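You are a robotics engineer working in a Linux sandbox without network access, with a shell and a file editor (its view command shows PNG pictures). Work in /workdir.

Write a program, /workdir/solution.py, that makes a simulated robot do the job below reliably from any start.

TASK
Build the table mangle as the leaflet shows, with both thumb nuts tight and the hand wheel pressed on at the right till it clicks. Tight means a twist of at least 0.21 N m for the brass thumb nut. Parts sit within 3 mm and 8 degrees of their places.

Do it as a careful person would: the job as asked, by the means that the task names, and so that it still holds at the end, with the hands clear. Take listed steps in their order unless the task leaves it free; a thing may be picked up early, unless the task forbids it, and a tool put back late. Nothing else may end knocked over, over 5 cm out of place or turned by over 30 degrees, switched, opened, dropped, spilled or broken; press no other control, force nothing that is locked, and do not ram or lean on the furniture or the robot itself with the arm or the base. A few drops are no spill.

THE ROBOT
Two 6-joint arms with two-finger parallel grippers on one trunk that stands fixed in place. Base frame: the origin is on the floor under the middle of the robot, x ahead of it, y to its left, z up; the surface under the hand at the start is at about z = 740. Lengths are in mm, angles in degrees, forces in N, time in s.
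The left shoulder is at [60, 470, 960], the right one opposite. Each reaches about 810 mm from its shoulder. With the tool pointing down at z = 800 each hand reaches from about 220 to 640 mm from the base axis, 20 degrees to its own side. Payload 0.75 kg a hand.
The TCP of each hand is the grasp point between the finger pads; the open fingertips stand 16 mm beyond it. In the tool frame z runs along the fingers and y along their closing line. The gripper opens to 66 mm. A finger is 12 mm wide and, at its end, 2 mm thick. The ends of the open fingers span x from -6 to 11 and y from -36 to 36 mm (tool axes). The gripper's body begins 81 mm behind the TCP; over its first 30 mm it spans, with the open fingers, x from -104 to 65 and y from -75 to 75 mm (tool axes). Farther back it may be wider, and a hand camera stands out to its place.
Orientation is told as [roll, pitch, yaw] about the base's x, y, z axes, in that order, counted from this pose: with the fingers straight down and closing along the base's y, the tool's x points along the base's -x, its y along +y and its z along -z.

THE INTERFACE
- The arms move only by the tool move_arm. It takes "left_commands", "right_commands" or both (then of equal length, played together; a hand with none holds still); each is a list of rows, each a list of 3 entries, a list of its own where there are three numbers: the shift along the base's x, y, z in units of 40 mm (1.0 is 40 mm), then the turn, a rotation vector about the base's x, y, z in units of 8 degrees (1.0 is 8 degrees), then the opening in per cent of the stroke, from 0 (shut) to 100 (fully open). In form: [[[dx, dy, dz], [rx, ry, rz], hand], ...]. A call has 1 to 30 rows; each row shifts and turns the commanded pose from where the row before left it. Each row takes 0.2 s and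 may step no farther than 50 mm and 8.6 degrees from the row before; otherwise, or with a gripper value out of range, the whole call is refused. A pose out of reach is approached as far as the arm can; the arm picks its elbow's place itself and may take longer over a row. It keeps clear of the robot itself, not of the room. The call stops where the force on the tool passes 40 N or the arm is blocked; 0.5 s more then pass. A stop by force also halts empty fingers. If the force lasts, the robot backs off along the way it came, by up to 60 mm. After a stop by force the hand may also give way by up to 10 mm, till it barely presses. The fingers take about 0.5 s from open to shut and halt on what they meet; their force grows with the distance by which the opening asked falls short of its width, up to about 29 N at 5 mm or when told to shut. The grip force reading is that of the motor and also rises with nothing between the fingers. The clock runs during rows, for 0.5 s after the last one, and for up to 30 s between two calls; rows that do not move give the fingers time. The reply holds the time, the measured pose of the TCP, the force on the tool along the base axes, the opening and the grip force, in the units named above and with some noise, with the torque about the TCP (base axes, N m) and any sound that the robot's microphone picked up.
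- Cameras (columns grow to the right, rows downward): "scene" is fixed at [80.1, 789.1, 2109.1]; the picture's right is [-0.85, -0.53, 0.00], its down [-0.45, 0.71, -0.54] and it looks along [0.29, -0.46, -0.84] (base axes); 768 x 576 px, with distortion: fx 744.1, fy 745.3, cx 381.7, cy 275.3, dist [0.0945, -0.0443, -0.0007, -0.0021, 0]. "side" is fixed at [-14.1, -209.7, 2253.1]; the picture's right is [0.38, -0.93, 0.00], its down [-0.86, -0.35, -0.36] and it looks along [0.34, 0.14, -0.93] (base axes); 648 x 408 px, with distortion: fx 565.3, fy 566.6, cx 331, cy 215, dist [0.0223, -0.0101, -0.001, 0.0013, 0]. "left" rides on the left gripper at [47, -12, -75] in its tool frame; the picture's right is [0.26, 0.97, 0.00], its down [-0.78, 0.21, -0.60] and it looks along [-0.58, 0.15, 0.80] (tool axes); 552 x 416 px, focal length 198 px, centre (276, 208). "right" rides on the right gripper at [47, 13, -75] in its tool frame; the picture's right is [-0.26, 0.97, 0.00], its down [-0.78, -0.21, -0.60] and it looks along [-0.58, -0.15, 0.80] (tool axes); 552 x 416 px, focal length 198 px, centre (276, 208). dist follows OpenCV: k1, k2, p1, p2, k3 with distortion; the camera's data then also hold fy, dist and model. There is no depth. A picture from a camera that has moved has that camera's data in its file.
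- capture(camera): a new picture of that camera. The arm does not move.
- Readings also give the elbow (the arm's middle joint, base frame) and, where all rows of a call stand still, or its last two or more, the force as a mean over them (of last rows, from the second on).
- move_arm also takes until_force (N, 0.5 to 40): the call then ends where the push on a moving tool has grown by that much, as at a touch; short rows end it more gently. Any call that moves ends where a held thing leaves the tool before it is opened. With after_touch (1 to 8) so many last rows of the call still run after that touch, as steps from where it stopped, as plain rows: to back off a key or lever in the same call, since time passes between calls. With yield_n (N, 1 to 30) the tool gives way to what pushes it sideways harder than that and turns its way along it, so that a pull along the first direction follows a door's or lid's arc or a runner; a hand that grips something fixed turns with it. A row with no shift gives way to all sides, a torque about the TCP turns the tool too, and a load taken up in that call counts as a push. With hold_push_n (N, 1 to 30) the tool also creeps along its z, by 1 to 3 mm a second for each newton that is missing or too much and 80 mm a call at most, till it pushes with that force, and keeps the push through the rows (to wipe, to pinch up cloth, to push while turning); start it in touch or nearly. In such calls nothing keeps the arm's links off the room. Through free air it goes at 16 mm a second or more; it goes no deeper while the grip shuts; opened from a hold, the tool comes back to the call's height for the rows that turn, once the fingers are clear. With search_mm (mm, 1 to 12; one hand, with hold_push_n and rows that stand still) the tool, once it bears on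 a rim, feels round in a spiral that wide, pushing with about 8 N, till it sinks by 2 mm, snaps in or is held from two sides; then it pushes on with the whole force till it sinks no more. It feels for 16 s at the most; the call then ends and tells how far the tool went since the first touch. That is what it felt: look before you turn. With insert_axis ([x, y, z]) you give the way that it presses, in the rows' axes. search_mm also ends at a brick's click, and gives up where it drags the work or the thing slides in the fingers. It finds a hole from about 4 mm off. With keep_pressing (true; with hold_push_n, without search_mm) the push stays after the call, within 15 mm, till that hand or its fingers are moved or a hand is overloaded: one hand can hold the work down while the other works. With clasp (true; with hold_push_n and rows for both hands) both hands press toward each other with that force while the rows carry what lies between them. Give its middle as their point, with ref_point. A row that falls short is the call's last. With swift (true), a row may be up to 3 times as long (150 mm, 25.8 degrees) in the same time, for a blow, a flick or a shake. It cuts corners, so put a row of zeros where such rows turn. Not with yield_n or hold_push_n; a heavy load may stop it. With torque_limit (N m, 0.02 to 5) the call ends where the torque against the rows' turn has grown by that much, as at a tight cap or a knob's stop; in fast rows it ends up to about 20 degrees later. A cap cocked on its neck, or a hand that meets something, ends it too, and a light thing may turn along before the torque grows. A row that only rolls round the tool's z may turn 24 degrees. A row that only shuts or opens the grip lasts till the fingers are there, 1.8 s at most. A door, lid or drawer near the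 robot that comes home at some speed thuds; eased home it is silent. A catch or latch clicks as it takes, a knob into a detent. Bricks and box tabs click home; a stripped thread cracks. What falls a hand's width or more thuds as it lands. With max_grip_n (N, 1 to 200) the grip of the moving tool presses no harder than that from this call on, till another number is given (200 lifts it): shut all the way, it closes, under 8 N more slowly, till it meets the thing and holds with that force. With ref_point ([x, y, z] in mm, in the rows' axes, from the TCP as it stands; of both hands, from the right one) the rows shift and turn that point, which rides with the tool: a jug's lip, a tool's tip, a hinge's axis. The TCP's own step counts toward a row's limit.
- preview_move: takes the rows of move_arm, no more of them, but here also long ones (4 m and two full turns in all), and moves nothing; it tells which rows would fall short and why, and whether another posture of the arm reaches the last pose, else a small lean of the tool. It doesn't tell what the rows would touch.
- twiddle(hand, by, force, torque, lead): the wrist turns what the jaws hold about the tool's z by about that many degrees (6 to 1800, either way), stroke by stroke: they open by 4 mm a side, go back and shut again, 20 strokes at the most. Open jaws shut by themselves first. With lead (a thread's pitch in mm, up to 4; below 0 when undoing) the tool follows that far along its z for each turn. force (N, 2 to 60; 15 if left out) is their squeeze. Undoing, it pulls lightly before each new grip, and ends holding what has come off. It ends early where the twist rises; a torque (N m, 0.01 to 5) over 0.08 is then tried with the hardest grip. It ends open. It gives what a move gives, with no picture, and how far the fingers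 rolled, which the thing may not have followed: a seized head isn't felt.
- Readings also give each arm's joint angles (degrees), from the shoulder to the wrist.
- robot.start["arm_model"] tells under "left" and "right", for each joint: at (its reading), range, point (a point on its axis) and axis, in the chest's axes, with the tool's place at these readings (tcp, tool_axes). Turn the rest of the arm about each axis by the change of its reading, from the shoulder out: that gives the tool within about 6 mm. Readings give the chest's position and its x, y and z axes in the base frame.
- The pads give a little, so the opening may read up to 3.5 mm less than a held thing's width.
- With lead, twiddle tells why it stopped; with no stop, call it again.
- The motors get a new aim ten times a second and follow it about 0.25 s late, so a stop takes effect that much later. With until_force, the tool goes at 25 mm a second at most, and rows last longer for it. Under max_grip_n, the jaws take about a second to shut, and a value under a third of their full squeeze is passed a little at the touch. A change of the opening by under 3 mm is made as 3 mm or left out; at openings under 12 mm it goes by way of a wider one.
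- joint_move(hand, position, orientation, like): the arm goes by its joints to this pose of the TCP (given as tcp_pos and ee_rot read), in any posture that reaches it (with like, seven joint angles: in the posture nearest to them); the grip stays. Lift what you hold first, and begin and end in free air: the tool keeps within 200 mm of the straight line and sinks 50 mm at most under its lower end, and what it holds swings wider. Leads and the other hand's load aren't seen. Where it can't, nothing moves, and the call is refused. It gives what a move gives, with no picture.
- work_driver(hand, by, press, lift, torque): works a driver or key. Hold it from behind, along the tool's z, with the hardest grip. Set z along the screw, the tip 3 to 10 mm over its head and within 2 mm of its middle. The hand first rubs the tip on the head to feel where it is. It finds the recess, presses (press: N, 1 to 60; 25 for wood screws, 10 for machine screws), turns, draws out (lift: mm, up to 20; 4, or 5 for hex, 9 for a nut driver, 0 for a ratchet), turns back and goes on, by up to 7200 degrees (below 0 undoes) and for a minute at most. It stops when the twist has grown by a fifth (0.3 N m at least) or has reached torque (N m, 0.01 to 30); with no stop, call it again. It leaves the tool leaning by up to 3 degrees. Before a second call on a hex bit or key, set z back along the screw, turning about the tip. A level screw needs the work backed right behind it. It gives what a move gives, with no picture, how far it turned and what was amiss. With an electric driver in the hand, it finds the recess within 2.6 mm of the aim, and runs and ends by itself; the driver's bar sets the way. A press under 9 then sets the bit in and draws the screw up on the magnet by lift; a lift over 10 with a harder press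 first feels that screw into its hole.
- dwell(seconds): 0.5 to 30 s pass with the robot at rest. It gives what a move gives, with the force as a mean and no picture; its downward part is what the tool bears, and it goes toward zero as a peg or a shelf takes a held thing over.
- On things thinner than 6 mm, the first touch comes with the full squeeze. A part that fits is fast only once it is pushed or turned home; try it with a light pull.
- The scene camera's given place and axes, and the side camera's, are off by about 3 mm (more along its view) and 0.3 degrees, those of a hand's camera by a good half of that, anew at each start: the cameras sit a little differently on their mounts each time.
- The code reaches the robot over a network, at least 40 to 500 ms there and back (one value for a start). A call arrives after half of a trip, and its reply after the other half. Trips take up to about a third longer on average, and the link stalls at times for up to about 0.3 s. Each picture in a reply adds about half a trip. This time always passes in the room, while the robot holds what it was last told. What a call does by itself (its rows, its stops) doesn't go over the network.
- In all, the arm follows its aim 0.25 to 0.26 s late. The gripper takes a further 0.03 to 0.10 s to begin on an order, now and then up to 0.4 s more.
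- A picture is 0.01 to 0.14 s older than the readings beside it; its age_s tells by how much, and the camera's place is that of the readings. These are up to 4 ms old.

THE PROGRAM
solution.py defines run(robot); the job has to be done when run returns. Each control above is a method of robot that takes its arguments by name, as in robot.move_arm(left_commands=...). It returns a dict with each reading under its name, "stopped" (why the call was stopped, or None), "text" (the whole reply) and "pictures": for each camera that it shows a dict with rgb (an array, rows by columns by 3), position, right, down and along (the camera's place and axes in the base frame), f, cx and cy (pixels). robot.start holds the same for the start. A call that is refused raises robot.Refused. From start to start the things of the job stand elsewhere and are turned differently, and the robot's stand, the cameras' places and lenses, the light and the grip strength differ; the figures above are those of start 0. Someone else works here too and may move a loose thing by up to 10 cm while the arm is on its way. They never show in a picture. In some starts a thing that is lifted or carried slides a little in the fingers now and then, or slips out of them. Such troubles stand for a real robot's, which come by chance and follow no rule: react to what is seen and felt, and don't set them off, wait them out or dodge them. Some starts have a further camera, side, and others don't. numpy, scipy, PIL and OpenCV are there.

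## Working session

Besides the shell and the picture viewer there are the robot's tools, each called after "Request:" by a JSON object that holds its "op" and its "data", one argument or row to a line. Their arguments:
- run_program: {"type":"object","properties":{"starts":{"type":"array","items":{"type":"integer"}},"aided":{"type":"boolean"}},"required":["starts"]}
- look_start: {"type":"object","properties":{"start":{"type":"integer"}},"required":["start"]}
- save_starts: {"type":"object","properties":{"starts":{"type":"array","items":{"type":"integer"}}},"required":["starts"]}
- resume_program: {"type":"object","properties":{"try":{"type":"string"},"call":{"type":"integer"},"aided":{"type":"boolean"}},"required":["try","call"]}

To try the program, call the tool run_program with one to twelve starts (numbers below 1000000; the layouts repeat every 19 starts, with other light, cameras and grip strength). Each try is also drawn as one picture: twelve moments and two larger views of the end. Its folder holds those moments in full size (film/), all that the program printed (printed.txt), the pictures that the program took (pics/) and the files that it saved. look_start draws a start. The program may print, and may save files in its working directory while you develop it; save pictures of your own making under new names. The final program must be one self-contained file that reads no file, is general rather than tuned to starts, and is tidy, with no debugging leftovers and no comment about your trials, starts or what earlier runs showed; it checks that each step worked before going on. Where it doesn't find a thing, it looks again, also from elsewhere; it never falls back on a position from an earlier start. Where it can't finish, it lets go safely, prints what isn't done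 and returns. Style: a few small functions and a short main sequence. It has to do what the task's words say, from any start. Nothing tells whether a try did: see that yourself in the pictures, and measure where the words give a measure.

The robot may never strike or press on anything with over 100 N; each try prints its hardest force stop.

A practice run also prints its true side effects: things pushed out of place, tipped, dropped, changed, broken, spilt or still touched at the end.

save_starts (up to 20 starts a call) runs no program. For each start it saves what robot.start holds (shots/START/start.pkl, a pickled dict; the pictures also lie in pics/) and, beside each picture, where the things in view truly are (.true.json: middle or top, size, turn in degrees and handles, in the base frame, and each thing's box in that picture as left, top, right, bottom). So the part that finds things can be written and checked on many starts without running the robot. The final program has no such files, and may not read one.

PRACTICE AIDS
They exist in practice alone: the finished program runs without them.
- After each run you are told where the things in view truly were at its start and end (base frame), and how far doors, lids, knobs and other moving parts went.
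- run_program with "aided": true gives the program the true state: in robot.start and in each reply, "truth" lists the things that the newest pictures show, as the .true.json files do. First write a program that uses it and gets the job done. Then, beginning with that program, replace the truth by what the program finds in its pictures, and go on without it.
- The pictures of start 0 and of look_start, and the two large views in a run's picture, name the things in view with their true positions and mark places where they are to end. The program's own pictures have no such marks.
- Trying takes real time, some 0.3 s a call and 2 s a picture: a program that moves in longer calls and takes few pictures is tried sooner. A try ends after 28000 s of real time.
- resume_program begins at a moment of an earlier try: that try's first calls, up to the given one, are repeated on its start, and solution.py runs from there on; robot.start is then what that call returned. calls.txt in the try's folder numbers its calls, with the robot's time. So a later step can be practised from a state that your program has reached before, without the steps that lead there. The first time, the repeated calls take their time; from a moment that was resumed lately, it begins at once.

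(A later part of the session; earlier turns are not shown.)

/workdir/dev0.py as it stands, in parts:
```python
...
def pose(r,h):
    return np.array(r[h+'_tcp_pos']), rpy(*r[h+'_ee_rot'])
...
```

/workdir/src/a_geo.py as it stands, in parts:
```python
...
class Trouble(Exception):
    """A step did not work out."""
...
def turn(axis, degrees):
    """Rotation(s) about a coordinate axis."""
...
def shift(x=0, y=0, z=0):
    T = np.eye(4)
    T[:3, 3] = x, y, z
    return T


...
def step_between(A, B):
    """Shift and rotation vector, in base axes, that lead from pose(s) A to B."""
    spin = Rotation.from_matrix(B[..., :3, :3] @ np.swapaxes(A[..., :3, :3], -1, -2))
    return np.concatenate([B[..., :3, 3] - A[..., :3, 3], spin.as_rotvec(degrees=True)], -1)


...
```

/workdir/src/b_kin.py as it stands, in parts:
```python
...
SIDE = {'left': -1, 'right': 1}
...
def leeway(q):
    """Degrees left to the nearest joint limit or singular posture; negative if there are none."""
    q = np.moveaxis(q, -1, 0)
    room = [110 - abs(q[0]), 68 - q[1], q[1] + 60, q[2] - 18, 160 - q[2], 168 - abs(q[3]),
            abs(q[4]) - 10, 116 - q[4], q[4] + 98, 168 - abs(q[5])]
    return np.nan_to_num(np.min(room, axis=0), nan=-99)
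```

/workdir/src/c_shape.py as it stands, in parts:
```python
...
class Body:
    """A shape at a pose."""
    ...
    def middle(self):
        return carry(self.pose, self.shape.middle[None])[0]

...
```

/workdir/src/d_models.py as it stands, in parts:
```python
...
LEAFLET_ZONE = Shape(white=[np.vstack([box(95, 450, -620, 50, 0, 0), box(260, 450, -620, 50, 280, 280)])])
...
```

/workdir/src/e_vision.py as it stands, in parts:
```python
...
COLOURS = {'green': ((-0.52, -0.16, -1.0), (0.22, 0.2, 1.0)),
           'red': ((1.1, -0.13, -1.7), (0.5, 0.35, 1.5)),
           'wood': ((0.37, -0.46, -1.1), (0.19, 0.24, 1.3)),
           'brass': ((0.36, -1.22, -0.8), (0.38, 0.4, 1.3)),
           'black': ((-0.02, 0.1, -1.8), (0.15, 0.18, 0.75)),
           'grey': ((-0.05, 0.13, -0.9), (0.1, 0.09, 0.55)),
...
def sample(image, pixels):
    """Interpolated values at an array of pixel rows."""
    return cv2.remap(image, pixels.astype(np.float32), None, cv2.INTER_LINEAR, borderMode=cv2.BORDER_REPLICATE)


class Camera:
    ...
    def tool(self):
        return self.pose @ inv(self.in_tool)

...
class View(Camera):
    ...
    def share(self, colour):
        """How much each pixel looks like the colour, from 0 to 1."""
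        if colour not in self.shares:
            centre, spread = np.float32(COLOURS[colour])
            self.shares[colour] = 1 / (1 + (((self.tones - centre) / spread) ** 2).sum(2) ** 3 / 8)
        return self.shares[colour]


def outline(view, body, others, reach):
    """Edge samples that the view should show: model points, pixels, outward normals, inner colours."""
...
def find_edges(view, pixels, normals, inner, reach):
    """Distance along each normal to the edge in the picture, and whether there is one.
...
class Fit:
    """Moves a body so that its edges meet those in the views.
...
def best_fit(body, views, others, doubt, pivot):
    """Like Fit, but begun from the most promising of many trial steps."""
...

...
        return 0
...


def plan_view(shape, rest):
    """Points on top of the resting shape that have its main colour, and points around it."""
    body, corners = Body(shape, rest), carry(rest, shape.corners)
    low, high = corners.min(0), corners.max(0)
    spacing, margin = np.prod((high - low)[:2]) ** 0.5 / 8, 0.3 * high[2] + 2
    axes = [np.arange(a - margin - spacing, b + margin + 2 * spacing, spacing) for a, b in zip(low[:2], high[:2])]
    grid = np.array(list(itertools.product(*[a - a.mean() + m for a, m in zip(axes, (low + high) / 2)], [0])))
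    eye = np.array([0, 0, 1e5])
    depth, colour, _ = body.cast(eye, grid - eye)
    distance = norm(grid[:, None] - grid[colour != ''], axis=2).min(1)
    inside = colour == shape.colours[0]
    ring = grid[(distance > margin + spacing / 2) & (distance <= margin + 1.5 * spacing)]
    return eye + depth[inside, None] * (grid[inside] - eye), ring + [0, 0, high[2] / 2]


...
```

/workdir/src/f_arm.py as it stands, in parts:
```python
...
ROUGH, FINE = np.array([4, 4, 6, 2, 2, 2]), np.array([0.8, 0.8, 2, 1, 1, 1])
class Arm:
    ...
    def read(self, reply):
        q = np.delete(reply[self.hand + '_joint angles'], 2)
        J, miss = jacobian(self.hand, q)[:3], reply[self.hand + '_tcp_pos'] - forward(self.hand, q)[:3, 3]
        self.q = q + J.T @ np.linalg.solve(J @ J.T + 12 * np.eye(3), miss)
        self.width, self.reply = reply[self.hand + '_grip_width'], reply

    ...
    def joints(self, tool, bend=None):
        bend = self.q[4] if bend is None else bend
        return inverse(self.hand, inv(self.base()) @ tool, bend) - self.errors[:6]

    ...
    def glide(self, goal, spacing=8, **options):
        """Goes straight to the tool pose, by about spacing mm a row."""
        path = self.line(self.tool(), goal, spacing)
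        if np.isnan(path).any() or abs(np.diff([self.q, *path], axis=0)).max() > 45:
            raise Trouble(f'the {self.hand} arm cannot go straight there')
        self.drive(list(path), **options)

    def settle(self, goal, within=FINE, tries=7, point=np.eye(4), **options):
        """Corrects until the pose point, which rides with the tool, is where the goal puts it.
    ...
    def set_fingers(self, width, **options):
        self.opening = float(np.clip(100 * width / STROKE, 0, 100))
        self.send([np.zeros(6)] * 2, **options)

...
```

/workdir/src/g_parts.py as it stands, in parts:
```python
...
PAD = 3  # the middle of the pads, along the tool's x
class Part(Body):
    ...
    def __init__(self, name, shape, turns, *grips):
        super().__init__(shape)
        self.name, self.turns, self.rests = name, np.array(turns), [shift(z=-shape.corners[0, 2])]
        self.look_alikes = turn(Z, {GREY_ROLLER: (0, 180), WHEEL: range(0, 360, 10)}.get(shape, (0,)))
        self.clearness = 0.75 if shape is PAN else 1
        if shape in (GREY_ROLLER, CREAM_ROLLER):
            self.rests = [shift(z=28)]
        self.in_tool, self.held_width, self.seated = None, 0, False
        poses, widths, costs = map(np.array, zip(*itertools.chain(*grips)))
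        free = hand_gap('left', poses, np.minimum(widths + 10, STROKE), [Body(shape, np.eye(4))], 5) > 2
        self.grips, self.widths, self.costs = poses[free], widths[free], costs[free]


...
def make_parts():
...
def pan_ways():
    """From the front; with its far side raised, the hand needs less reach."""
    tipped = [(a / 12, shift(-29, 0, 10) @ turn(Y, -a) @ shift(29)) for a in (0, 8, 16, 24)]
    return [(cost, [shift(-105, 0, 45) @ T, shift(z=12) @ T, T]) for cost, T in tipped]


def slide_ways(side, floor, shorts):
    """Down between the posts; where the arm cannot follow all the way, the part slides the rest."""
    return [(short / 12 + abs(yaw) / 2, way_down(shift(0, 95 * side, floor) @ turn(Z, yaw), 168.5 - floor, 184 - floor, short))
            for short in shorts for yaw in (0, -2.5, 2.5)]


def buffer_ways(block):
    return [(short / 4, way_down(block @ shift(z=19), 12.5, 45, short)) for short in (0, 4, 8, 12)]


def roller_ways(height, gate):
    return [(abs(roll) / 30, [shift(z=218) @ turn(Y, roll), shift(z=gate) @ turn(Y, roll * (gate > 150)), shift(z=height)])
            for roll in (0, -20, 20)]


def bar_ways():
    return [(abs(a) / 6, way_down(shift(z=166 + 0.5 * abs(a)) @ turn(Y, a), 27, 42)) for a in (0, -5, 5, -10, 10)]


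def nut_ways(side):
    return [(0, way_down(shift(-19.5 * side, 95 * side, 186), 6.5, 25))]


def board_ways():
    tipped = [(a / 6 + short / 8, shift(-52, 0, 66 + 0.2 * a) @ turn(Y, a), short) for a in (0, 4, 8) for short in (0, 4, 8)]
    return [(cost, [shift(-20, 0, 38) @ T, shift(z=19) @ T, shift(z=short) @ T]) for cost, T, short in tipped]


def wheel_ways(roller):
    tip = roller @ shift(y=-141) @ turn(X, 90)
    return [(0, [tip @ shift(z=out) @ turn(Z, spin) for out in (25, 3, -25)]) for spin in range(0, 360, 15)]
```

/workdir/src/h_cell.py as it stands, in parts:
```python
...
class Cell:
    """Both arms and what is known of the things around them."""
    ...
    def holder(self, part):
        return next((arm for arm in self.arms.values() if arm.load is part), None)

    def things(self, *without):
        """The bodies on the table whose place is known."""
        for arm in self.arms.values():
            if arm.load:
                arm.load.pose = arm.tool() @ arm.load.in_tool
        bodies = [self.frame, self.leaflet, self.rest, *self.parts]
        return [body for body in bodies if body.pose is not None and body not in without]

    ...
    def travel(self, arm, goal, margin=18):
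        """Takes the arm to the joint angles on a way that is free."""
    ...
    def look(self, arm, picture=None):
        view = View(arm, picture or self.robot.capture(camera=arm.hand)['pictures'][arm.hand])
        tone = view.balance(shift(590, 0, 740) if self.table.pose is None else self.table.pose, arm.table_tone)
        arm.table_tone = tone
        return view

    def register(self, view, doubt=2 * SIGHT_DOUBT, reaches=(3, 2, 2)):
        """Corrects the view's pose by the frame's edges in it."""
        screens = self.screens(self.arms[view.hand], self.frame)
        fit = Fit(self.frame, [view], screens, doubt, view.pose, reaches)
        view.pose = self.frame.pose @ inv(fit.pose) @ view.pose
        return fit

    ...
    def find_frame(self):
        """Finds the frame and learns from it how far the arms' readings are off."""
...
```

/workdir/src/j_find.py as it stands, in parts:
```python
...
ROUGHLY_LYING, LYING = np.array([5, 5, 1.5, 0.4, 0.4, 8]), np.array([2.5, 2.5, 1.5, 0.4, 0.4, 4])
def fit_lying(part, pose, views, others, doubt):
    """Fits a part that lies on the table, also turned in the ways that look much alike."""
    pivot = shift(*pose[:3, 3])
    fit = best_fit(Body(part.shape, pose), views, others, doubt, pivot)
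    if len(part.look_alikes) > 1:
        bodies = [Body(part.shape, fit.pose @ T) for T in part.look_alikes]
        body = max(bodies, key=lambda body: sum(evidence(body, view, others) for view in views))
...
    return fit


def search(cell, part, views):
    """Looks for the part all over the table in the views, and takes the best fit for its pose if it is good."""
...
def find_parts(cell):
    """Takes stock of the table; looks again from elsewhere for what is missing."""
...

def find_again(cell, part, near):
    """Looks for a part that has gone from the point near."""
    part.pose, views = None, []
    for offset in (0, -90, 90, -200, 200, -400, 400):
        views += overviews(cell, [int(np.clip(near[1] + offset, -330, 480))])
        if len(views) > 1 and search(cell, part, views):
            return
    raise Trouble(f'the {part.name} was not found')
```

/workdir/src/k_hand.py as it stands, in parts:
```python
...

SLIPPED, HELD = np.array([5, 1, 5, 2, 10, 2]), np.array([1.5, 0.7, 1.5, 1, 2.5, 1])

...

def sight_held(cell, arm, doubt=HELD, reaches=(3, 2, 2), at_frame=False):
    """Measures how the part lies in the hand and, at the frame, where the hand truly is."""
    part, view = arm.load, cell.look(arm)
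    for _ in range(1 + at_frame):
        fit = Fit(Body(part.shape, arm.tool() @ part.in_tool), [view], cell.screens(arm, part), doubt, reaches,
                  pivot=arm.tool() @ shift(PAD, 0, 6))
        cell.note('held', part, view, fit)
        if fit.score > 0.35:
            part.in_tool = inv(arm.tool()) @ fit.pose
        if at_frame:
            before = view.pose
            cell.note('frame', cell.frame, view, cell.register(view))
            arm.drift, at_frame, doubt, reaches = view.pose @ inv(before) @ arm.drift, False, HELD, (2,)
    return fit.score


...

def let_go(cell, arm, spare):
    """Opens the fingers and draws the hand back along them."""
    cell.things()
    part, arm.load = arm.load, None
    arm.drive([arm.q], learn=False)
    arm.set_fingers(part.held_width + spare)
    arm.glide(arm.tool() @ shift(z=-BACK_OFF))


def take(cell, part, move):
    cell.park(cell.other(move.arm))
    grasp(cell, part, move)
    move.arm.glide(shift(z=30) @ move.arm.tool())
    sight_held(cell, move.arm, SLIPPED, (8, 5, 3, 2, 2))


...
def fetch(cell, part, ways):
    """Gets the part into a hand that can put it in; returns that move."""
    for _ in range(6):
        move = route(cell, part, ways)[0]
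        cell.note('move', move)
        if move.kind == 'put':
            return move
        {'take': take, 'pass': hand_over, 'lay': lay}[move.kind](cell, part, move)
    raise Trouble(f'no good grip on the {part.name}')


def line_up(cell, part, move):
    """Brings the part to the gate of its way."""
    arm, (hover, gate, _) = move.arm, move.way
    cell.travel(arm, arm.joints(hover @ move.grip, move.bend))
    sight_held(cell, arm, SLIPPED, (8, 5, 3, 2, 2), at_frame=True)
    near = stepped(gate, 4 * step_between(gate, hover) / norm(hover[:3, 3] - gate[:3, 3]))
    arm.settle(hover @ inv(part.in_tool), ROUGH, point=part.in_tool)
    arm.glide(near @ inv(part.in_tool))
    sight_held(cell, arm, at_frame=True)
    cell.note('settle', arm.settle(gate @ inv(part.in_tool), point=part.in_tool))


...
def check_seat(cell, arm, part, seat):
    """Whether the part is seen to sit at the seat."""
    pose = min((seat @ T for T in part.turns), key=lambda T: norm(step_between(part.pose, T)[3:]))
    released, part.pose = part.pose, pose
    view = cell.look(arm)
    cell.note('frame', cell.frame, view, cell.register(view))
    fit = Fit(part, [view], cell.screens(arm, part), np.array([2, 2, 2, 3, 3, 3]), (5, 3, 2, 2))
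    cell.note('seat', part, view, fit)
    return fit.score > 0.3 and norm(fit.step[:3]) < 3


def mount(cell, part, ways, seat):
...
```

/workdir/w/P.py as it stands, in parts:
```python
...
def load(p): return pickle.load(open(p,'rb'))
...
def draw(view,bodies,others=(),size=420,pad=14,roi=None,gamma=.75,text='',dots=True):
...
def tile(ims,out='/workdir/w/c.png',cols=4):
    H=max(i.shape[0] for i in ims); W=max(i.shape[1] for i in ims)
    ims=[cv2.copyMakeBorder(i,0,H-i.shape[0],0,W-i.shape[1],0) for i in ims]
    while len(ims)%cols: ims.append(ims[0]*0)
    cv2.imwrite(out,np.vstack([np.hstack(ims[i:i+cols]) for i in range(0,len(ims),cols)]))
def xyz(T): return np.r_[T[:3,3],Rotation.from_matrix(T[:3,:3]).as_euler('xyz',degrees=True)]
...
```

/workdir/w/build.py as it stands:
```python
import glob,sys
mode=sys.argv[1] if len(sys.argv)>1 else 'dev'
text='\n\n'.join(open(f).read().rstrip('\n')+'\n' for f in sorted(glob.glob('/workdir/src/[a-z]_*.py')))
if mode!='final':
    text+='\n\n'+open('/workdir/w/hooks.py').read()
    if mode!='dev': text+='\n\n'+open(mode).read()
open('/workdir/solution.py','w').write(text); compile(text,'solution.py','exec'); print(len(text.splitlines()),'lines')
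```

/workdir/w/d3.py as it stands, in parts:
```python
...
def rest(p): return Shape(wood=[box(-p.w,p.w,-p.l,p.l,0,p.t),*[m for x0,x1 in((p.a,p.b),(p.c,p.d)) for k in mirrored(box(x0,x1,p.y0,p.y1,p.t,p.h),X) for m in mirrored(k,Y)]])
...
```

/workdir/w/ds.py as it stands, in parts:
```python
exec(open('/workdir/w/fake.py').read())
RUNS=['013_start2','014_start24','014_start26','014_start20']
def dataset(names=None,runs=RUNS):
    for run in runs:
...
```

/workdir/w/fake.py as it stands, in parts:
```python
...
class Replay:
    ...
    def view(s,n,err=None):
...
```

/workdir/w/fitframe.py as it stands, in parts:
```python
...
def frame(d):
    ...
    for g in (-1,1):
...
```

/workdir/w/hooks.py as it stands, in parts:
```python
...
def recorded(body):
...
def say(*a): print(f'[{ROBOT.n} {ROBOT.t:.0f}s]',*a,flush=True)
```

View /workdir/w/c.png

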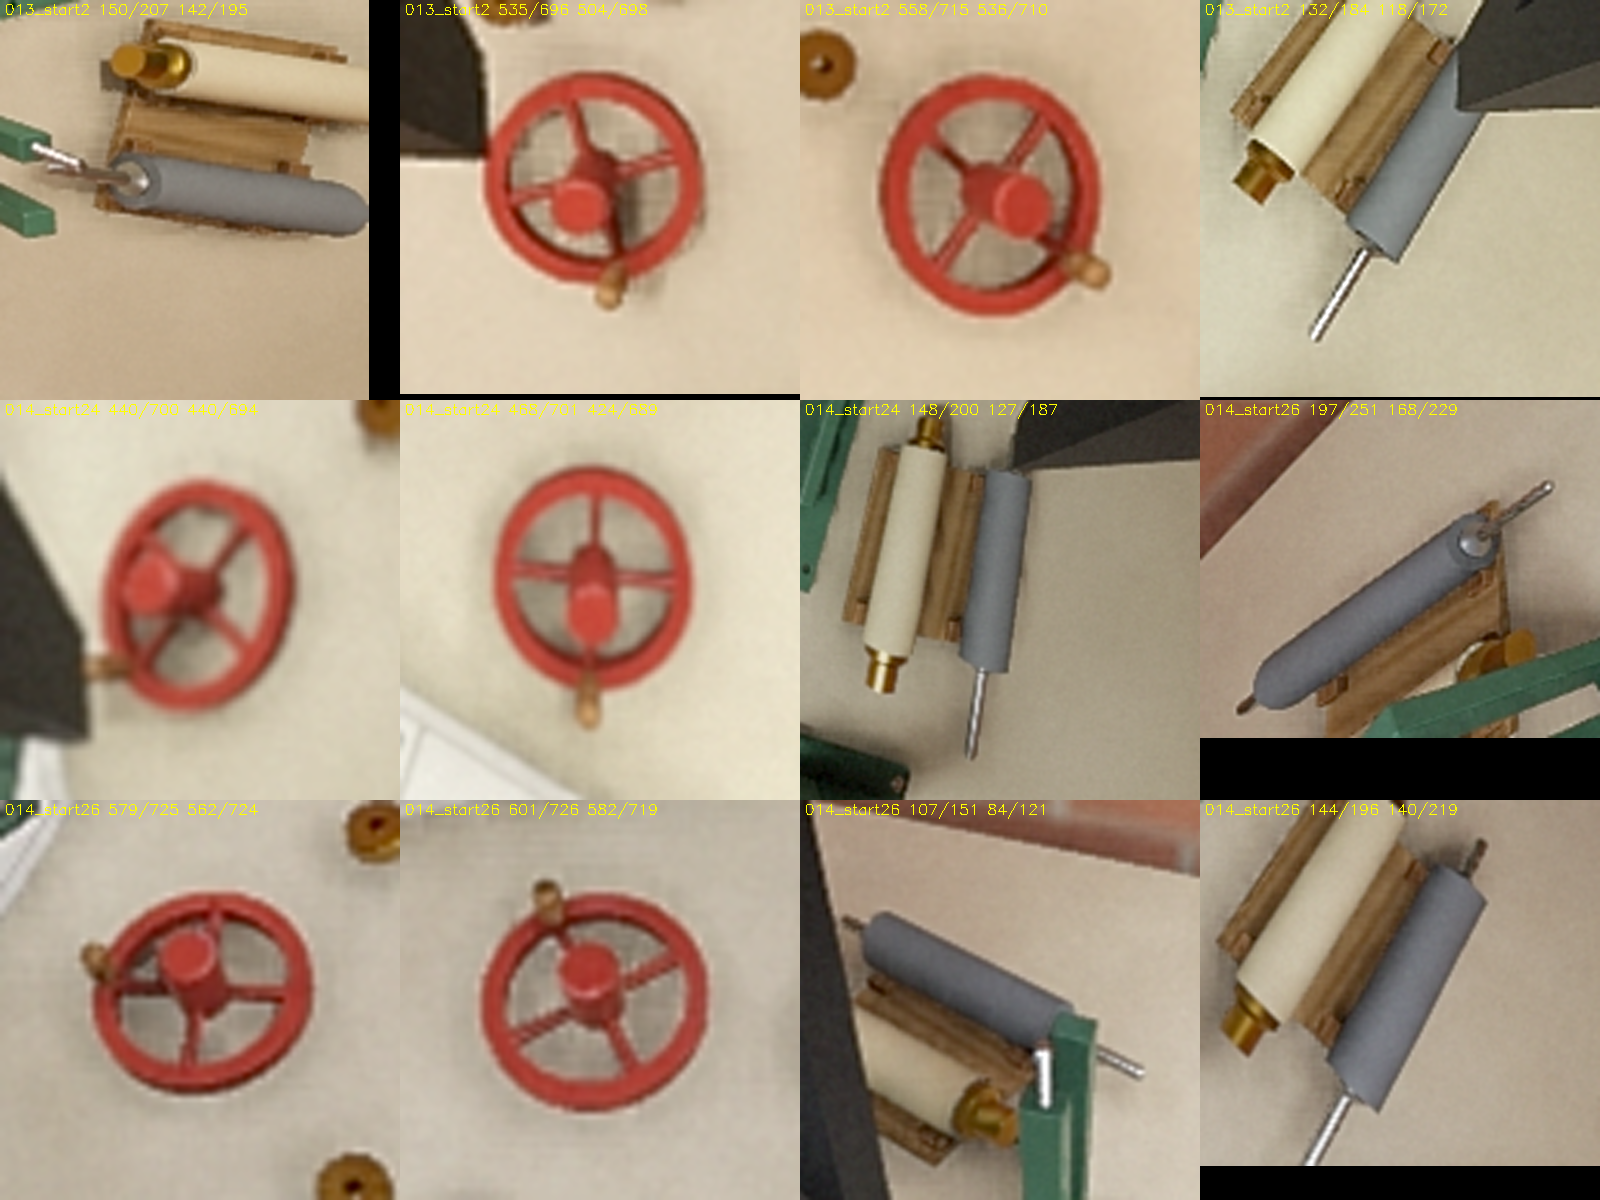

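```bash
cd /workdir && python - <<'E'
p='/workdir/src/e_vision.py'; s=open(p).read()
s=s.replace('''def plan_view(''','''def evidence(body, view, others):
    """How many more of the body's edges and colours the view shows than chance would."""
    _, pixels, normals, inner = outline(view, body, others, 2)
    if not len(pixels):
        return 0
    offset, found = find_edges(view, pixels, normals, inner, 2)
    shares = [sample(view.share(colour), (pixels - 1.2 * normals)[None, inner == colour])
              for colour in set(inner) & set(COLOURS)]
    return (found & (abs(offset) < 1.3)).sum() - 0.35 * len(pixels) + sum((share - 0.5).sum() for share in shares)


def plan_view(''')
open(p,'w').write(s)
p='/workdir/src/j_find.py'; s=open(p).read()
s=s.replace("key=lambda body: Fit(body, views, others, np.zeros(6), pivot, (2,)).score)","key=lambda body: sum(evidence(body, view, others) for view in views))")
s=s.replace("fit = Fit(body, views, others, LYING, shift(*body.pose[:3, 3]))","fit = Fit(body, views, others, ROUGHLY_LYING, shift(*body.pose[:3, 3]), (3, 3, 2, 2))")
open(p,'w').write(s)
p='/workdir/src/g_parts.py'; s=open(p).read()
s=s.replace("WHEEL: range(0, 360, 8)","WHEEL: range(0, 360, 10)")
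open(p,'w').write(s)
E
python w/sp2.py | cut -c1-120 | grep  "start\|grey\|wheel\|^[0-9]"
```

```text
013_start2
  grey roller     0.87/0.65 8,-1   | 0.76/0.67:8,-1
  hand wheel      0.93/0.77 5,-0   | 
17.197285890579224
014_start24
  grey roller     0.90/0.63 2,0   | 
  hand wheel      0.91/0.57 1,-1   | 
17.42885971069336
014_start26
  grey roller     0.90/0.65 3,1   | 0.80/0.65:3,1
  hand wheel      0.91/0.79 3,1   | 
16.79640507698059
014_start20
  grey roller     0.83/0.75 6,-1   | 0.82/0.74:6,-1
  hand wheel      0.88/0.78 5,-1   | 
15.08400845527649
```

```bash
cd /workdir && python - <<'E'
p='/workdir/src/k_hand.py'; s=open(p).read()
a=s.index("SLIPPED, HELD"); b=s.index("def let_go")
s=s[:a]+'''SLIPPED, HELD = np.array([3, 0.7, 3, 1.5, 7, 1.5]), np.array([1.5, 0.7, 1.5, 1, 2.5, 1])
OFFERED = np.array([2.5, 2.5, 2.5, 1.2, 1.2, 1.2])


def sight_loose(cell, arm, part, first):
    """Corrects the pose of a part that is about to be taken; returns how it has moved."""
    view, giver, before = cell.look(arm), cell.holder(part), part.pose
    screens, pivot = cell.screens(arm, part), shift(*part.middle())
    if not first:
        fit = Fit(part, [view], screens, (OFFERED if giver else LYING) / 2, pivot)
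    elif giver:
        fit = best_fit(part, [view], screens, OFFERED, pivot)
    else:
        fit = fit_lying(part, part.pose, [view], screens, ROUGHLY_LYING)
    cell.note('loose', part, view, fit)
    if fit.score < 0.42 * part.clearness:
        if not giver and not search(cell, part, [view]):
            part.pose = None
        raise Trouble(f'the {part.name} was not where it had been')
    part.pose = fit.pose
    if giver:
        part.in_tool = inv(giver.tool()) @ part.pose
    return part.pose @ inv(before)


def sight_held(cell, arm, doubt=SLIPPED, at_frame=False):
    """Measures how the part lies in the hand and, at the frame, where the hand truly is."""
    part, view = arm.load, cell.look(arm)
    screens = cell.screens(arm, part)
    fit = (best_fit if doubt is SLIPPED else Fit)(part, [view], screens, doubt, arm.tool() @ shift(PAD, 0, 6))
    cell.note('held', part, view, fit)
    if fit.score > 0.35 * part.clearness:
        part.in_tool = inv(arm.tool()) @ fit.pose
    if at_frame:
        before = view.pose
        cell.note('frame', cell.frame, view, cell.register(view))
        arm.drift = view.pose @ inv(before) @ arm.drift
    return view


def grasp(cell, part, move):
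    """Goes to the part, looks at it again and shuts the fingers on it."""
    arm, goal, part.pose = move.arm, move.way[-1] @ move.grip, move.way[-1]
    arm.set_fingers(move.width + WIDE)
    cell.travel(arm, arm.joints(goal @ shift(z=-BACK_OFF), move.bend))
    seen = sight_loose(cell, arm, part, True) @ goal
    if norm(step_between(goal, seen)) > 9:
        raise Trouble(f'the {part.name} lies otherwise than was thought')
    cell.note('settle', arm.settle(seen @ shift(z=-BACK_OFF), ROUGH))
    arm.glide(seen @ shift(z=-4))
    cell.note('glide', step_between(arm.tool(), seen @ shift(z=-4)))
    seen = sight_loose(cell, arm, part, False) @ seen
    cell.note('settle', arm.settle(seen, np.array([1.5, 1.5, 2, 1.5, 1.5, 1.5])))
    arm.set_fingers(0)
    cell.note('width', arm.width, move.width, arm.reply[arm.hand + '_grip_force'], step_between(arm.tool(), seen))
    if not -4 < arm.width - move.width < 3:
        arm.set_fingers(move.width + WIDE)
        arm.glide(arm.tool() @ shift(z=-BACK_OFF))
        raise Trouble(f'the fingers missed the {part.name}')
    part.in_tool, part.held_width, arm.load = inv(arm.tool()) @ part.pose, move.width, part
    part.in_tool[1, 3] -= (part.in_tool @ move.grip)[1, 3]


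'''+s[b:]
s=s.replace(", SLIPPED, (8, 5, 3, 2, 2))",")").replace(", SLIPPED, (8, 5, 3, 2, 2), at_frame",", at_frame").replace("sight_held(cell, arm, at_frame=True)\n    cell.note('settle'","sight_held(cell, arm, HELD, at_frame=True)\n    cell.note('settle'")
s=s.replace("np.array([2, 2, 2, 3, 3, 3]), (5, 3, 2, 2))","np.array([2, 2, 2, 3, 3, 3]), shift(*part.middle()), (5, 3, 2, 2))")
s=s.replace("""    for _ in range(6):
        move = route""","""    for _ in range(6):
        if part.pose is None:
            find_again(cell, part)
        move = route""")
s=s.replace("""        if not giver and not search(cell, part, [view]):
            part.pose = None
""","""        if not giver:
            part.last_seen = part.middle()
            search(cell, part, [view])
""")
open(p,'w').write(s)
p='/workdir/src/j_find.py'; s=open(p).read()
s=s.replace('''def find_again(cell, part, near):
    """Looks for a part that has gone from the point near."""''','''def find_again(cell, part):
    """Looks for a part that has gone, first around where it was last seen."""''').replace("near[1] + offset","part.last_seen[1] + offset")
open(p,'w').write(s)
p='/workdir/src/g_parts.py'; s=open(p).read()
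s=s.replace("self.in_tool, self.held_width, self.seated = None, 0, False","self.in_tool, self.held_width, self.seated, self.last_seen = None, 0, False, np.zeros(3)")
open(p,'w').write(s)
E
cat > src/m_job.py <<'E'
# ---------------------------------------------------------------- the job


def pick_part(cell, name, side=0):
    """The loose part of that name; of two, the one that lies more to that side."""
    loose = [part for part in cell.parts if part.name == name and not part.seated]
    return max(loose, key=lambda part: -np.inf if part.pose is None else side * part.pose[1, 3])


def steps():
    yield 'drip pan', 0, lambda cell: (pan_ways(), shift(z=10))
    for s in (-1, 1):
        yield 'bearing', s, lambda cell, s=s: (slide_ways(s, 49, (0, 25, 50)), shift(0, 95 * s, 49))
    yield 'grey roller', 0, lambda cell: (roller_ways(68, 84), shift(z=68))
    yield 'cream roller', 0, lambda cell: (roller_ways(108, 182), shift(z=108))
    for s in (-1, 1):
        yield 'pressure block', s, lambda cell, s=s: (slide_ways(s, 120, (0, 20)), shift(0, 95 * s, 120))
    for s in (-1, 1):
        yield 'buffer', s, lambda cell, s=s: (buffer_ways(shift(0, 95 * s, 120)), shift(0, 95 * s, 139))
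    yield 'top bar', 0, lambda cell: (bar_ways(), shift(z=166))
    for s in (-1, 1):
        yield 'thumb nut', s, lambda cell, s=s: (nut_ways(s), shift(-19.5 * s, 95 * s, 174))
    yield 'feed board', 0, lambda cell: (board_ways(), shift(-52, 0, 66))
    yield 'hand wheel', 0, lambda cell: (wheel_ways(shift(z=68)), shift(0, -116, 68) @ turn(X, 90))
E
cat >> w/hooks.py <<'E'
def desc(o):
    T=o.way[-1]@o.grip; q=o.arm.joints(np.array(o.way)@o.grip,o.bend)
    return f"{o.kind}:{o.arm.hand[0]} c{o.cost:.1f} w{o.width:.0f} t{np.degrees(np.arccos(-T[2,2])):.0f} az{np.degrees(np.arctan2(T[1,2],T[0,2])):.0f}{'v^'[int(T[2,0]>0)]} L{leeway(q).min():.0f} z{o.way[-1][2,3]-740:.0f}"+(' >'+desc(o.taker) if o.taker else '')
SHEET=[]
def note(cell,kind,*a):
    if kind=='search': say('search',a[0].name,round(a[1],2),round(a[2].score,2),xyz(a[2].pose))
    elif kind=='move': say(desc(a[0]))
    elif len(a)==3 and isinstance(a[2],Fit):
        body,view,fit=a; say(kind,getattr(body,'name',''),view.hand,f'{fit.score:.2f} {fit.met}',fit.step,'sd',np.sqrt(np.diag(inv(fit.weight))))
        b=body if kind=='frame' else fit.body
        try: SHEET.append(draw(view,[b],cell.things(body),size=330,pad=25,text=f'{ROBOT.n} {kind} {fit.score:.2f}'))
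        except Exception as e: pass
    else: say(kind,*a)
Cell.note=note
def flush_sheet(name):
    if SHEET: tile(SHEET[:25],f'sheet_{name}.jpg',5); del SHEET[:25]
    if SHEET: flush_sheet(name+'b')
def snapshot(cell,k):
    names={id(p):i for i,p in enumerate(cell.parts)}
    arms={h:{**{n:v for n,v in a.__dict__.items() if n not in('robot','load','reply')},'load':names.get(id(a.load))} for h,a in cell.arms.items()}
    parts=[{n:v for n,v in p.__dict__.items() if n in('pose','in_tool','held_width','seated','last_seen')} for p in cell.parts]
    pickle.dump(dict(arms=arms,parts=parts,frame=cell.frame.pose,rest=cell.rest.pose,k=k,n=ROBOT.n,start=START),open(f'snap_{k}.pkl','wb')); say('== SNAP',k)
def restore(path,robot=None):
    import types
    S=pickle.load(open(path,'rb')); c=Cell(types.SimpleNamespace(start=S['start'])); c.robot=robot; c.parts=make_parts(); globals()['START']=S['start']
    for p,d in zip(c.parts,S['parts']): p.__dict__.update(d)
    for h,a in c.arms.items():
        a.__dict__.update(S['arms'][h]); a.robot=robot; a.load=None if a.load is None else c.parts[a.load]
    c.frame.pose=c.table.pose=S['frame']; c.rest.pose=S['rest']; c.unseen=[Body(LEAFLET_ZONE,c.frame.pose)]
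    if robot: robot.n=S['n']
    return c,S['k']
def begin(robot,resume=None):
    if resume: return restore(resume,robot)
    globals()['START']={**{k:v for k,v in robot.start.items() if k!='pictures'},'pictures':{h:{**robot.start['pictures'][h],'rgb':None} for h in SIDE}}
    c=Cell(robot); c.parts=make_parts(); c.find_frame(); say('frame',xyz(c.frame.pose),len(c.sightings),[a.errors for a in c.arms.values()],[a.band*10 for a in c.arms.values()]); del SHEET[:]
    find_parts(c); return c,0
E
cat > w/job.py <<'E'
def job(robot):
    c,k0=begin(robot,RESUME)
    for k,(name,side,fn) in enumerate(steps()):
        if k<k0 or k in SKIP: continue
        snapshot(c,k)
        if k>LAST: break
        say('=====',name,side)
        try:
            part=pick_part(c,name,side); mount(c,part,*fn(c)); say('seated',part.seated); part.seated=True
        finally: flush_sheet(str(k))
RESUME=None; LAST=2; SKIP=[]
run=recorded(job)
E
python w/build.py w/job.py
```

```text
1549 lines
```

Request:
{"op": "run_program", "data": {
  "starts": [20]
}}

```text
start 20: the program ran to its end; ended at 374 s after 158 calls; force stops 0; side effects: none; picture: runs/015_start20/film.png
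truly, at the start (base frame, mm): drip pan middle [412.0, -161.0, 752.0], turned -107.0 degrees; wooden bearing middle [413.0, 309.0, 753.0], turned -79.0 degrees; pressure block middle [469.0, 88.0, 754.0], turned -125.0 degrees; rubber buffer middle [412.0, 21.0, 752.0], turned -70.0 degrees; wooden bearing middle [423.0, 239.0, 753.0], turned -70.0 degrees; pressure block middle [463.0, 170.0, 754.0], turned -108.0 degrees; rubber buffer middle [471.0, -40.0, 752.0], turned -72.0 degrees; grey roller middle [694.0, 465.0, 768.0], turned -152.0 degrees; cream roller middle [612.0, 438.0, 768.0], turned 28.0 degrees; top bar middle [491.0, 451.0, 753.0], turned -91.0 degrees; feed board middle [385.0, 477.0, 746.0], turned -81.0 degrees; brass thumb nut middle [562.0, -89.0, 748.0], turned -70.0 degrees; brass thumb nut middle [502.0, -142.0, 748.0], turned -125.0 degrees; hand wheel middle [596.0, -208.0, 757.0], turned -103.0 degrees
truly, at the end (base frame, mm): drip pan middle [589.0, 148.0, 764.0], turned -90.0 degrees; wooden bearing middle [413.0, 309.0, 753.0], turned -79.0 degrees; pressure block middle [469.0, 88.0, 754.0], turned -125.0 degrees; rubber buffer middle [412.0, 21.0, 752.0], turned -70.0 degrees; wooden bearing middle [590.0, 55.0, 803.0], turned -90.0 degrees; pressure block middle [463.0, 170.0, 754.0], turned -108.0 degrees; rubber buffer middle [471.0, -40.0, 752.0], turned -72.0 degrees; grey roller middle [694.0, 465.0, 768.0], turned -152.0 degrees; cream roller middle [612.0, 438.0, 768.0], turned 28.0 degrees; top bar middle [491.0, 451.0, 753.0], turned -91.0 degrees; feed board middle [385.0, 477.0, 746.0], turned -81.0 degrees; brass thumb nut middle [562.0, -89.0, 748.0], turned -70.0 degrees; brass thumb nut middle [502.0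, -142.0, 748.0], turned -125.0 degrees; hand wheel middle [596.0, -208.0, 757.0], turned -103.0 degrees; mangle leaflet middle [811.0, -235.0, 873.0], turned -92.0 degrees; roller rest middle [650.0, 458.0, 748.0], turned -62.0 degrees
```

```bash
cd /workdir && grep -v '^$' runs/015_start20/printed.txt | cut -c1-220; ls runs/015_start20
```

```text
[56 153s] frame [590.4 146.6 739.9   0.    0.   -0.4] 17 [array([ 0.7, -0. ,  0.2, -1.4, -0.9,  5. , -1.2,  0. , -0.6, -0.1,  0. ,  0. , -0.2, -1.3, -0.1]), array([ 0.2,  0. ,  0.2, -1.7,  0.5, -0.6, -0.1, -0.1,  0.8, -0
[66 174s] search cream roller 0.71 0.73 [ 614.2  434.8  767.8   -0.1   -0.  -152.6]
[66 174s] search grey roller 0.87 0.67 [690.5 474.1 767.    0.4   0.   27.6]
[66 174s] search top bar 0.74 0.83 [494.5 448.9 739.1  -0.1   0.   -0.8]
[66 174s] search hand wheel 0.87 0.82 [ 595.8 -212.   739.2    0.1   -0.1  -14.1]
[66 174s] search drip pan 0.71 0.6 [ 411.7 -163.   737.8    0.1    0.1  -16.8]
[66 174s] search feed board 0.76 0.89 [388.2 474.7 740.3  -0.   -0.1   8.9]
[66 174s] search bearing 0.81 0.75 [ 414.4  306.6  739.6   -0.1    0.1 -169. ]
[66 174s] search pressure block 0.81 0.73 [463.7 168.3 741.3  -0.   -0.1 -17.9]
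[66 174s] search buffer 0.82 0.89 [470.4 -41.6 739.2   0.   -0.  -32. ]
[66 174s] search thumb nut 0.84 0.81 [562.1 -92.1 738.3  -0.    0.  137. ]
[66 174s] search bearing 0.84 0.72 [423.4 236.3 739.5  -0.   -0.   19.2]
[66 174s] search pressure block 0.76 0.7 [468.3  86.1 740.8   0.    0.1 144.3]
[66 174s] search buffer 0.82 0.82 [411.8  19.5 739.5   0.    0.1 -60.1]
[66 174s] search thumb nut 0.63 0.82 [ 502.5 -145.1  738.1    0.     0.   -74.4]
[66 174s] == SNAP 0
[66 174s] ===== drip pan 0
[66 174s] take:r c1.4 w1 t54 az73v L27 z-2
[71 212s] loose drip pan right 0.57 242 [-0.3  0.5  1.4 -0.  -0.3 -0.4] sd [0.3 0.5 0.2 0.2 0.2 0.2]
[72 214s] settle [-1.8  0.6 -1.1  0.2  0.1 -0.2]
[73 215s] glide [ 0.7  0.   1.6  0.2  0.1 -0.2]
[74 215s] loose drip pan right 0.51 190 [ 0.2  0.4 -0.  -0.  -0.   0.3] sd [0.3 0.2 0.2 0.1 0.1 0.2]
[75 216s] settle [0.5 0.2 1.  0.2 0.2 0.1]
[76 218s] width 2.2 1.2 32.7 [ 0.8 -0.1  1.4  0.1  0.1  0.1]
[78 219s] held drip pan right 0.48 96 [-0.7 -1.2  0.  -1.1  1.  -0.3] sd [0.2 0.3 0.4 0.2 0.5 0.2]
[78 219s] pass:r c1.0 w1 t80 az44v L24 z266 >pass:l c0.5 w1 t23 az10v L35 z266
[81 227s] held drip pan right 0.62 125 [ 0.  -0.3  0.8  0.   0.2  0.4] sd [0.2 0.2 0.4 0.2 0.4 0.2]
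[85 236s] loose drip pan left 0.00 0 [0. 0. 0. 0. 0. 0.] sd [2.5 2.5 2.5 1.2 1.2 1.2]
the drip pan was not where it had been
[85 236s] pass:r c0.9 w1 t81 az31v L36 z297 >pass:l c0.4 w1 t33 az-19v L50 z297
[88 243s] held drip pan right 0.58 123 [0.3 0.2 2.2 1.9 1.6 0.4] sd [0.2 0.2 0.4 0.2 0.5 0.2]
[91 249s] loose drip pan left 0.55 142 [-0.6  1.1 -0.4  0.1 -0.5  0.8] sd [0.8 0.7 0.4 0.5 0.6 0.4]
[92 250s] settle [-1.4  1.3 -3.7  0.5  0.1 -0.5]
[93 251s] glide [ 0.5 -0.7 -0.8  0.   0.1  0.1]
[94 251s] loose drip pan left 0.51 129 [-0.2  0.3  0.6 -0.  -0.1  0.2] sd [0.6 0.6 0.3 0.3 0.4 0.2]
[95 252s] settle [ 1.1  0.4 -0.5  0.1  0.   0.1]
[96 254s] width 2.2 1.2 33.6 [ 0.4  0.7 -0.9  0.3  0.1  0.1]
[101 267s] held drip pan left 0.58 77 [-0.1  0.5  0.7  0.3  0.3 -0.2] sd [3.  0.1 0.5 0.3 0.6 0.2]
[101 267s] put:l c2.2 w1 t17 az-20^ L19 z18
[104 275s] held drip pan left 0.65 90 [ 0.2  0.1 -2.  -3.2 -1.1 -0.1] sd [3.  0.1 0.5 0.3 0.5 0.2]
[104 275s] frame  left 0.77 129 [ 0.1  0.5  0.2 -0.  -0.1  0. ] sd [0.7 0.6 0.8 0.1 0.2 0.1]
[107 280s] held drip pan left 0.63 86 [ 0.1  0.1 -0.5 -0.3  0.2 -0. ] sd [1.5 0.1 0.4 0.3 0.5 0.2]
[107 280s] frame  left 0.66 23 [ 0.3  0.3 -0.  -0.   0.   0. ] sd [0.7 0.6 0.9 0.3 0.2 0.2]
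[114 285s] settle [-2.7 -1.3 -0.5 -0.1  0.5  0. ]
[115 287s] enter 14 [-3.1 -1.3 -2.6  0.5  0.7 -0.4] [-0.7, 2.4, 0.1]
[116 288s] enter 15.0 [-2.5 -1.2 -2.1  0.3  0.6 -0.2] [-1.5, 2.0, 1.4]
[120 292s] frame  left 0.76 70 [ 0.2  0.5  0.1 -0.1 -0.1 -0.1] sd [0.5 0.6 0.5 0.2 0.2 0.1]
[120 292s] seat drip pan left 0.66 105 [-0.6 -0.  -0.9 -0.2  1.6  0. ] sd [0.3 2.  0.6 0.8 0.4 0.4]
[120 292s] seated True
[120 292s] == SNAP 1
[120 292s] ===== bearing -1
[120 292s] take:l c1.0 w25 t54 az19v L30 z-1
[124 305s] loose bearing left 0.73 69 [ 0.5  2.3 -0.4 -0.  -0.   0.1] sd [0.4 1.1 1.2 0.4 0.4 0.6]
[127 308s] settle [ 0.9 -3.  -1.2 -0.6 -0.3  0.1]
[128 310s] glide [ 1.2  0.   1.6 -0.4 -0.5  0.2]
[129 310s] loose bearing left 0.70 187 [ 1.1 -1.2  0.3 -0.   0.  -1. ] sd [0.5 0.2 0.1 0.2 0.2 0.4]
[130 311s] settle [-0.1  0.3  0.2 -0.1 -0.2 -0.1]
[131 312s] width 24.4 25 33.1 [-0.   0.6  1.   0.1 -0.2  0. ]
[133 314s] held bearing left 0.78 167 [-0.3  0.7  0.7  0.6  2.9  0.2] sd [0.3 0.1 0.5 0.5 0.4 0.5]
[133 314s] put:l c1.0 w25 t57 az0v L11 z49
[137 335s] held bearing left 0.79 169 [ 0.4  0.1  0.2 -0.4 -0.2  0.4] sd [0.3 0.1 0.5 0.5 0.4 0.4]
[137 335s] frame  left 0.67 144 [ 0.2  0.4 -0.5 -0.   0.1  0.1] sd [0.2 0.4 0.5 0.1 0.1 0.1]
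[141 338s] held bearing left 0.73 159 [-0.5 -0.1  0.   0.1  0.2 -0.2] sd [0.3 0.1 0.5 0.4 0.5 0.5]
[141 338s] frame  left 0.70 157 [ 0.1  0.  -0.4 -0.1 -0.1 -0. ] sd [0.2 0.4 0.5 0.1 0.1 0.1]
[146 342s] settle [ 0.4 -0.2  0.4  0.1  0.1 -0.1]
[147 344s] enter 14 [-2.5 -1.1 -5.9  0.1  0.8  0. ] [1.5, -0.3, 2.9]
[148 348s] enter 14 [-2.3 -0.6 -1.8 -0.1  0.2 -0. ] [6.0, -5.4, -2.2]
[149 351s] enter 122.5 [-2.8 -0.8 -7.1  0.4  0.9  0.1] [3.3, -1.8, 3.5]
[150 356s] enter 122.5 [-2.5 -0.9 -4.8 -0.   0.9  0.3] [10.8, -8.8, -2.9]
[151 360s] enter 122.5 [-2.3 -1.  -1.9 -0.2  0.8  0.2] [10.2, -8.6, -2.4]
[155 364s] frame  left 0.66 299 [ 0.1 -0.1  0.   0.1  0.  -0.1] sd [0.3 0.4 0.4 0.2 0.1 0.1]
[155 364s] seat bearing left 0.85 120 [ 1.7  0.7 -0.6  0.9  0.8 -0.3] sd [1.1 0.1 0.4 0.5 1.3 0.3]
[155 364s] seated True
[155 364s] == SNAP 2
[155 364s] ===== bearing 1
[155 364s] take:l c1.0 w25 t54 az11v L22 z-0
no free way for the left arm
[156 367s] take:l c1.0 w25 t54 az11v L22 z-0
no free way for the left arm
[157 370s] take:l c1.0 w25 t54 az11v L22 z-0
no free way for the left arm
Traceback (most recent call last):
  File "solution.py", line 1494, in run
    try: body(R)
         ~~~~^^^
  File "solution.py", line 1546, in job
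    part=pick_part(c,name,side); mount(c,part,*fn(c)); say('seated',part.seated); part.seated=True
                                 ~~~~~^^^^^^^^^^^^^^^
  File "solution.py", line 1442, in mount
    line_up(cell, part, move)
                        ^^^^
UnboundLocalError: cannot access local variable 'move' where it is not associated with a value
cpu 56 calls 158
calls.txt
film
film.png
log.pkl
pics
printed.txt
sheet_0.jpg
sheet_1.jpg
snap_0.pkl
snap_1.pkl
snap_2.pkl
solution.py
```

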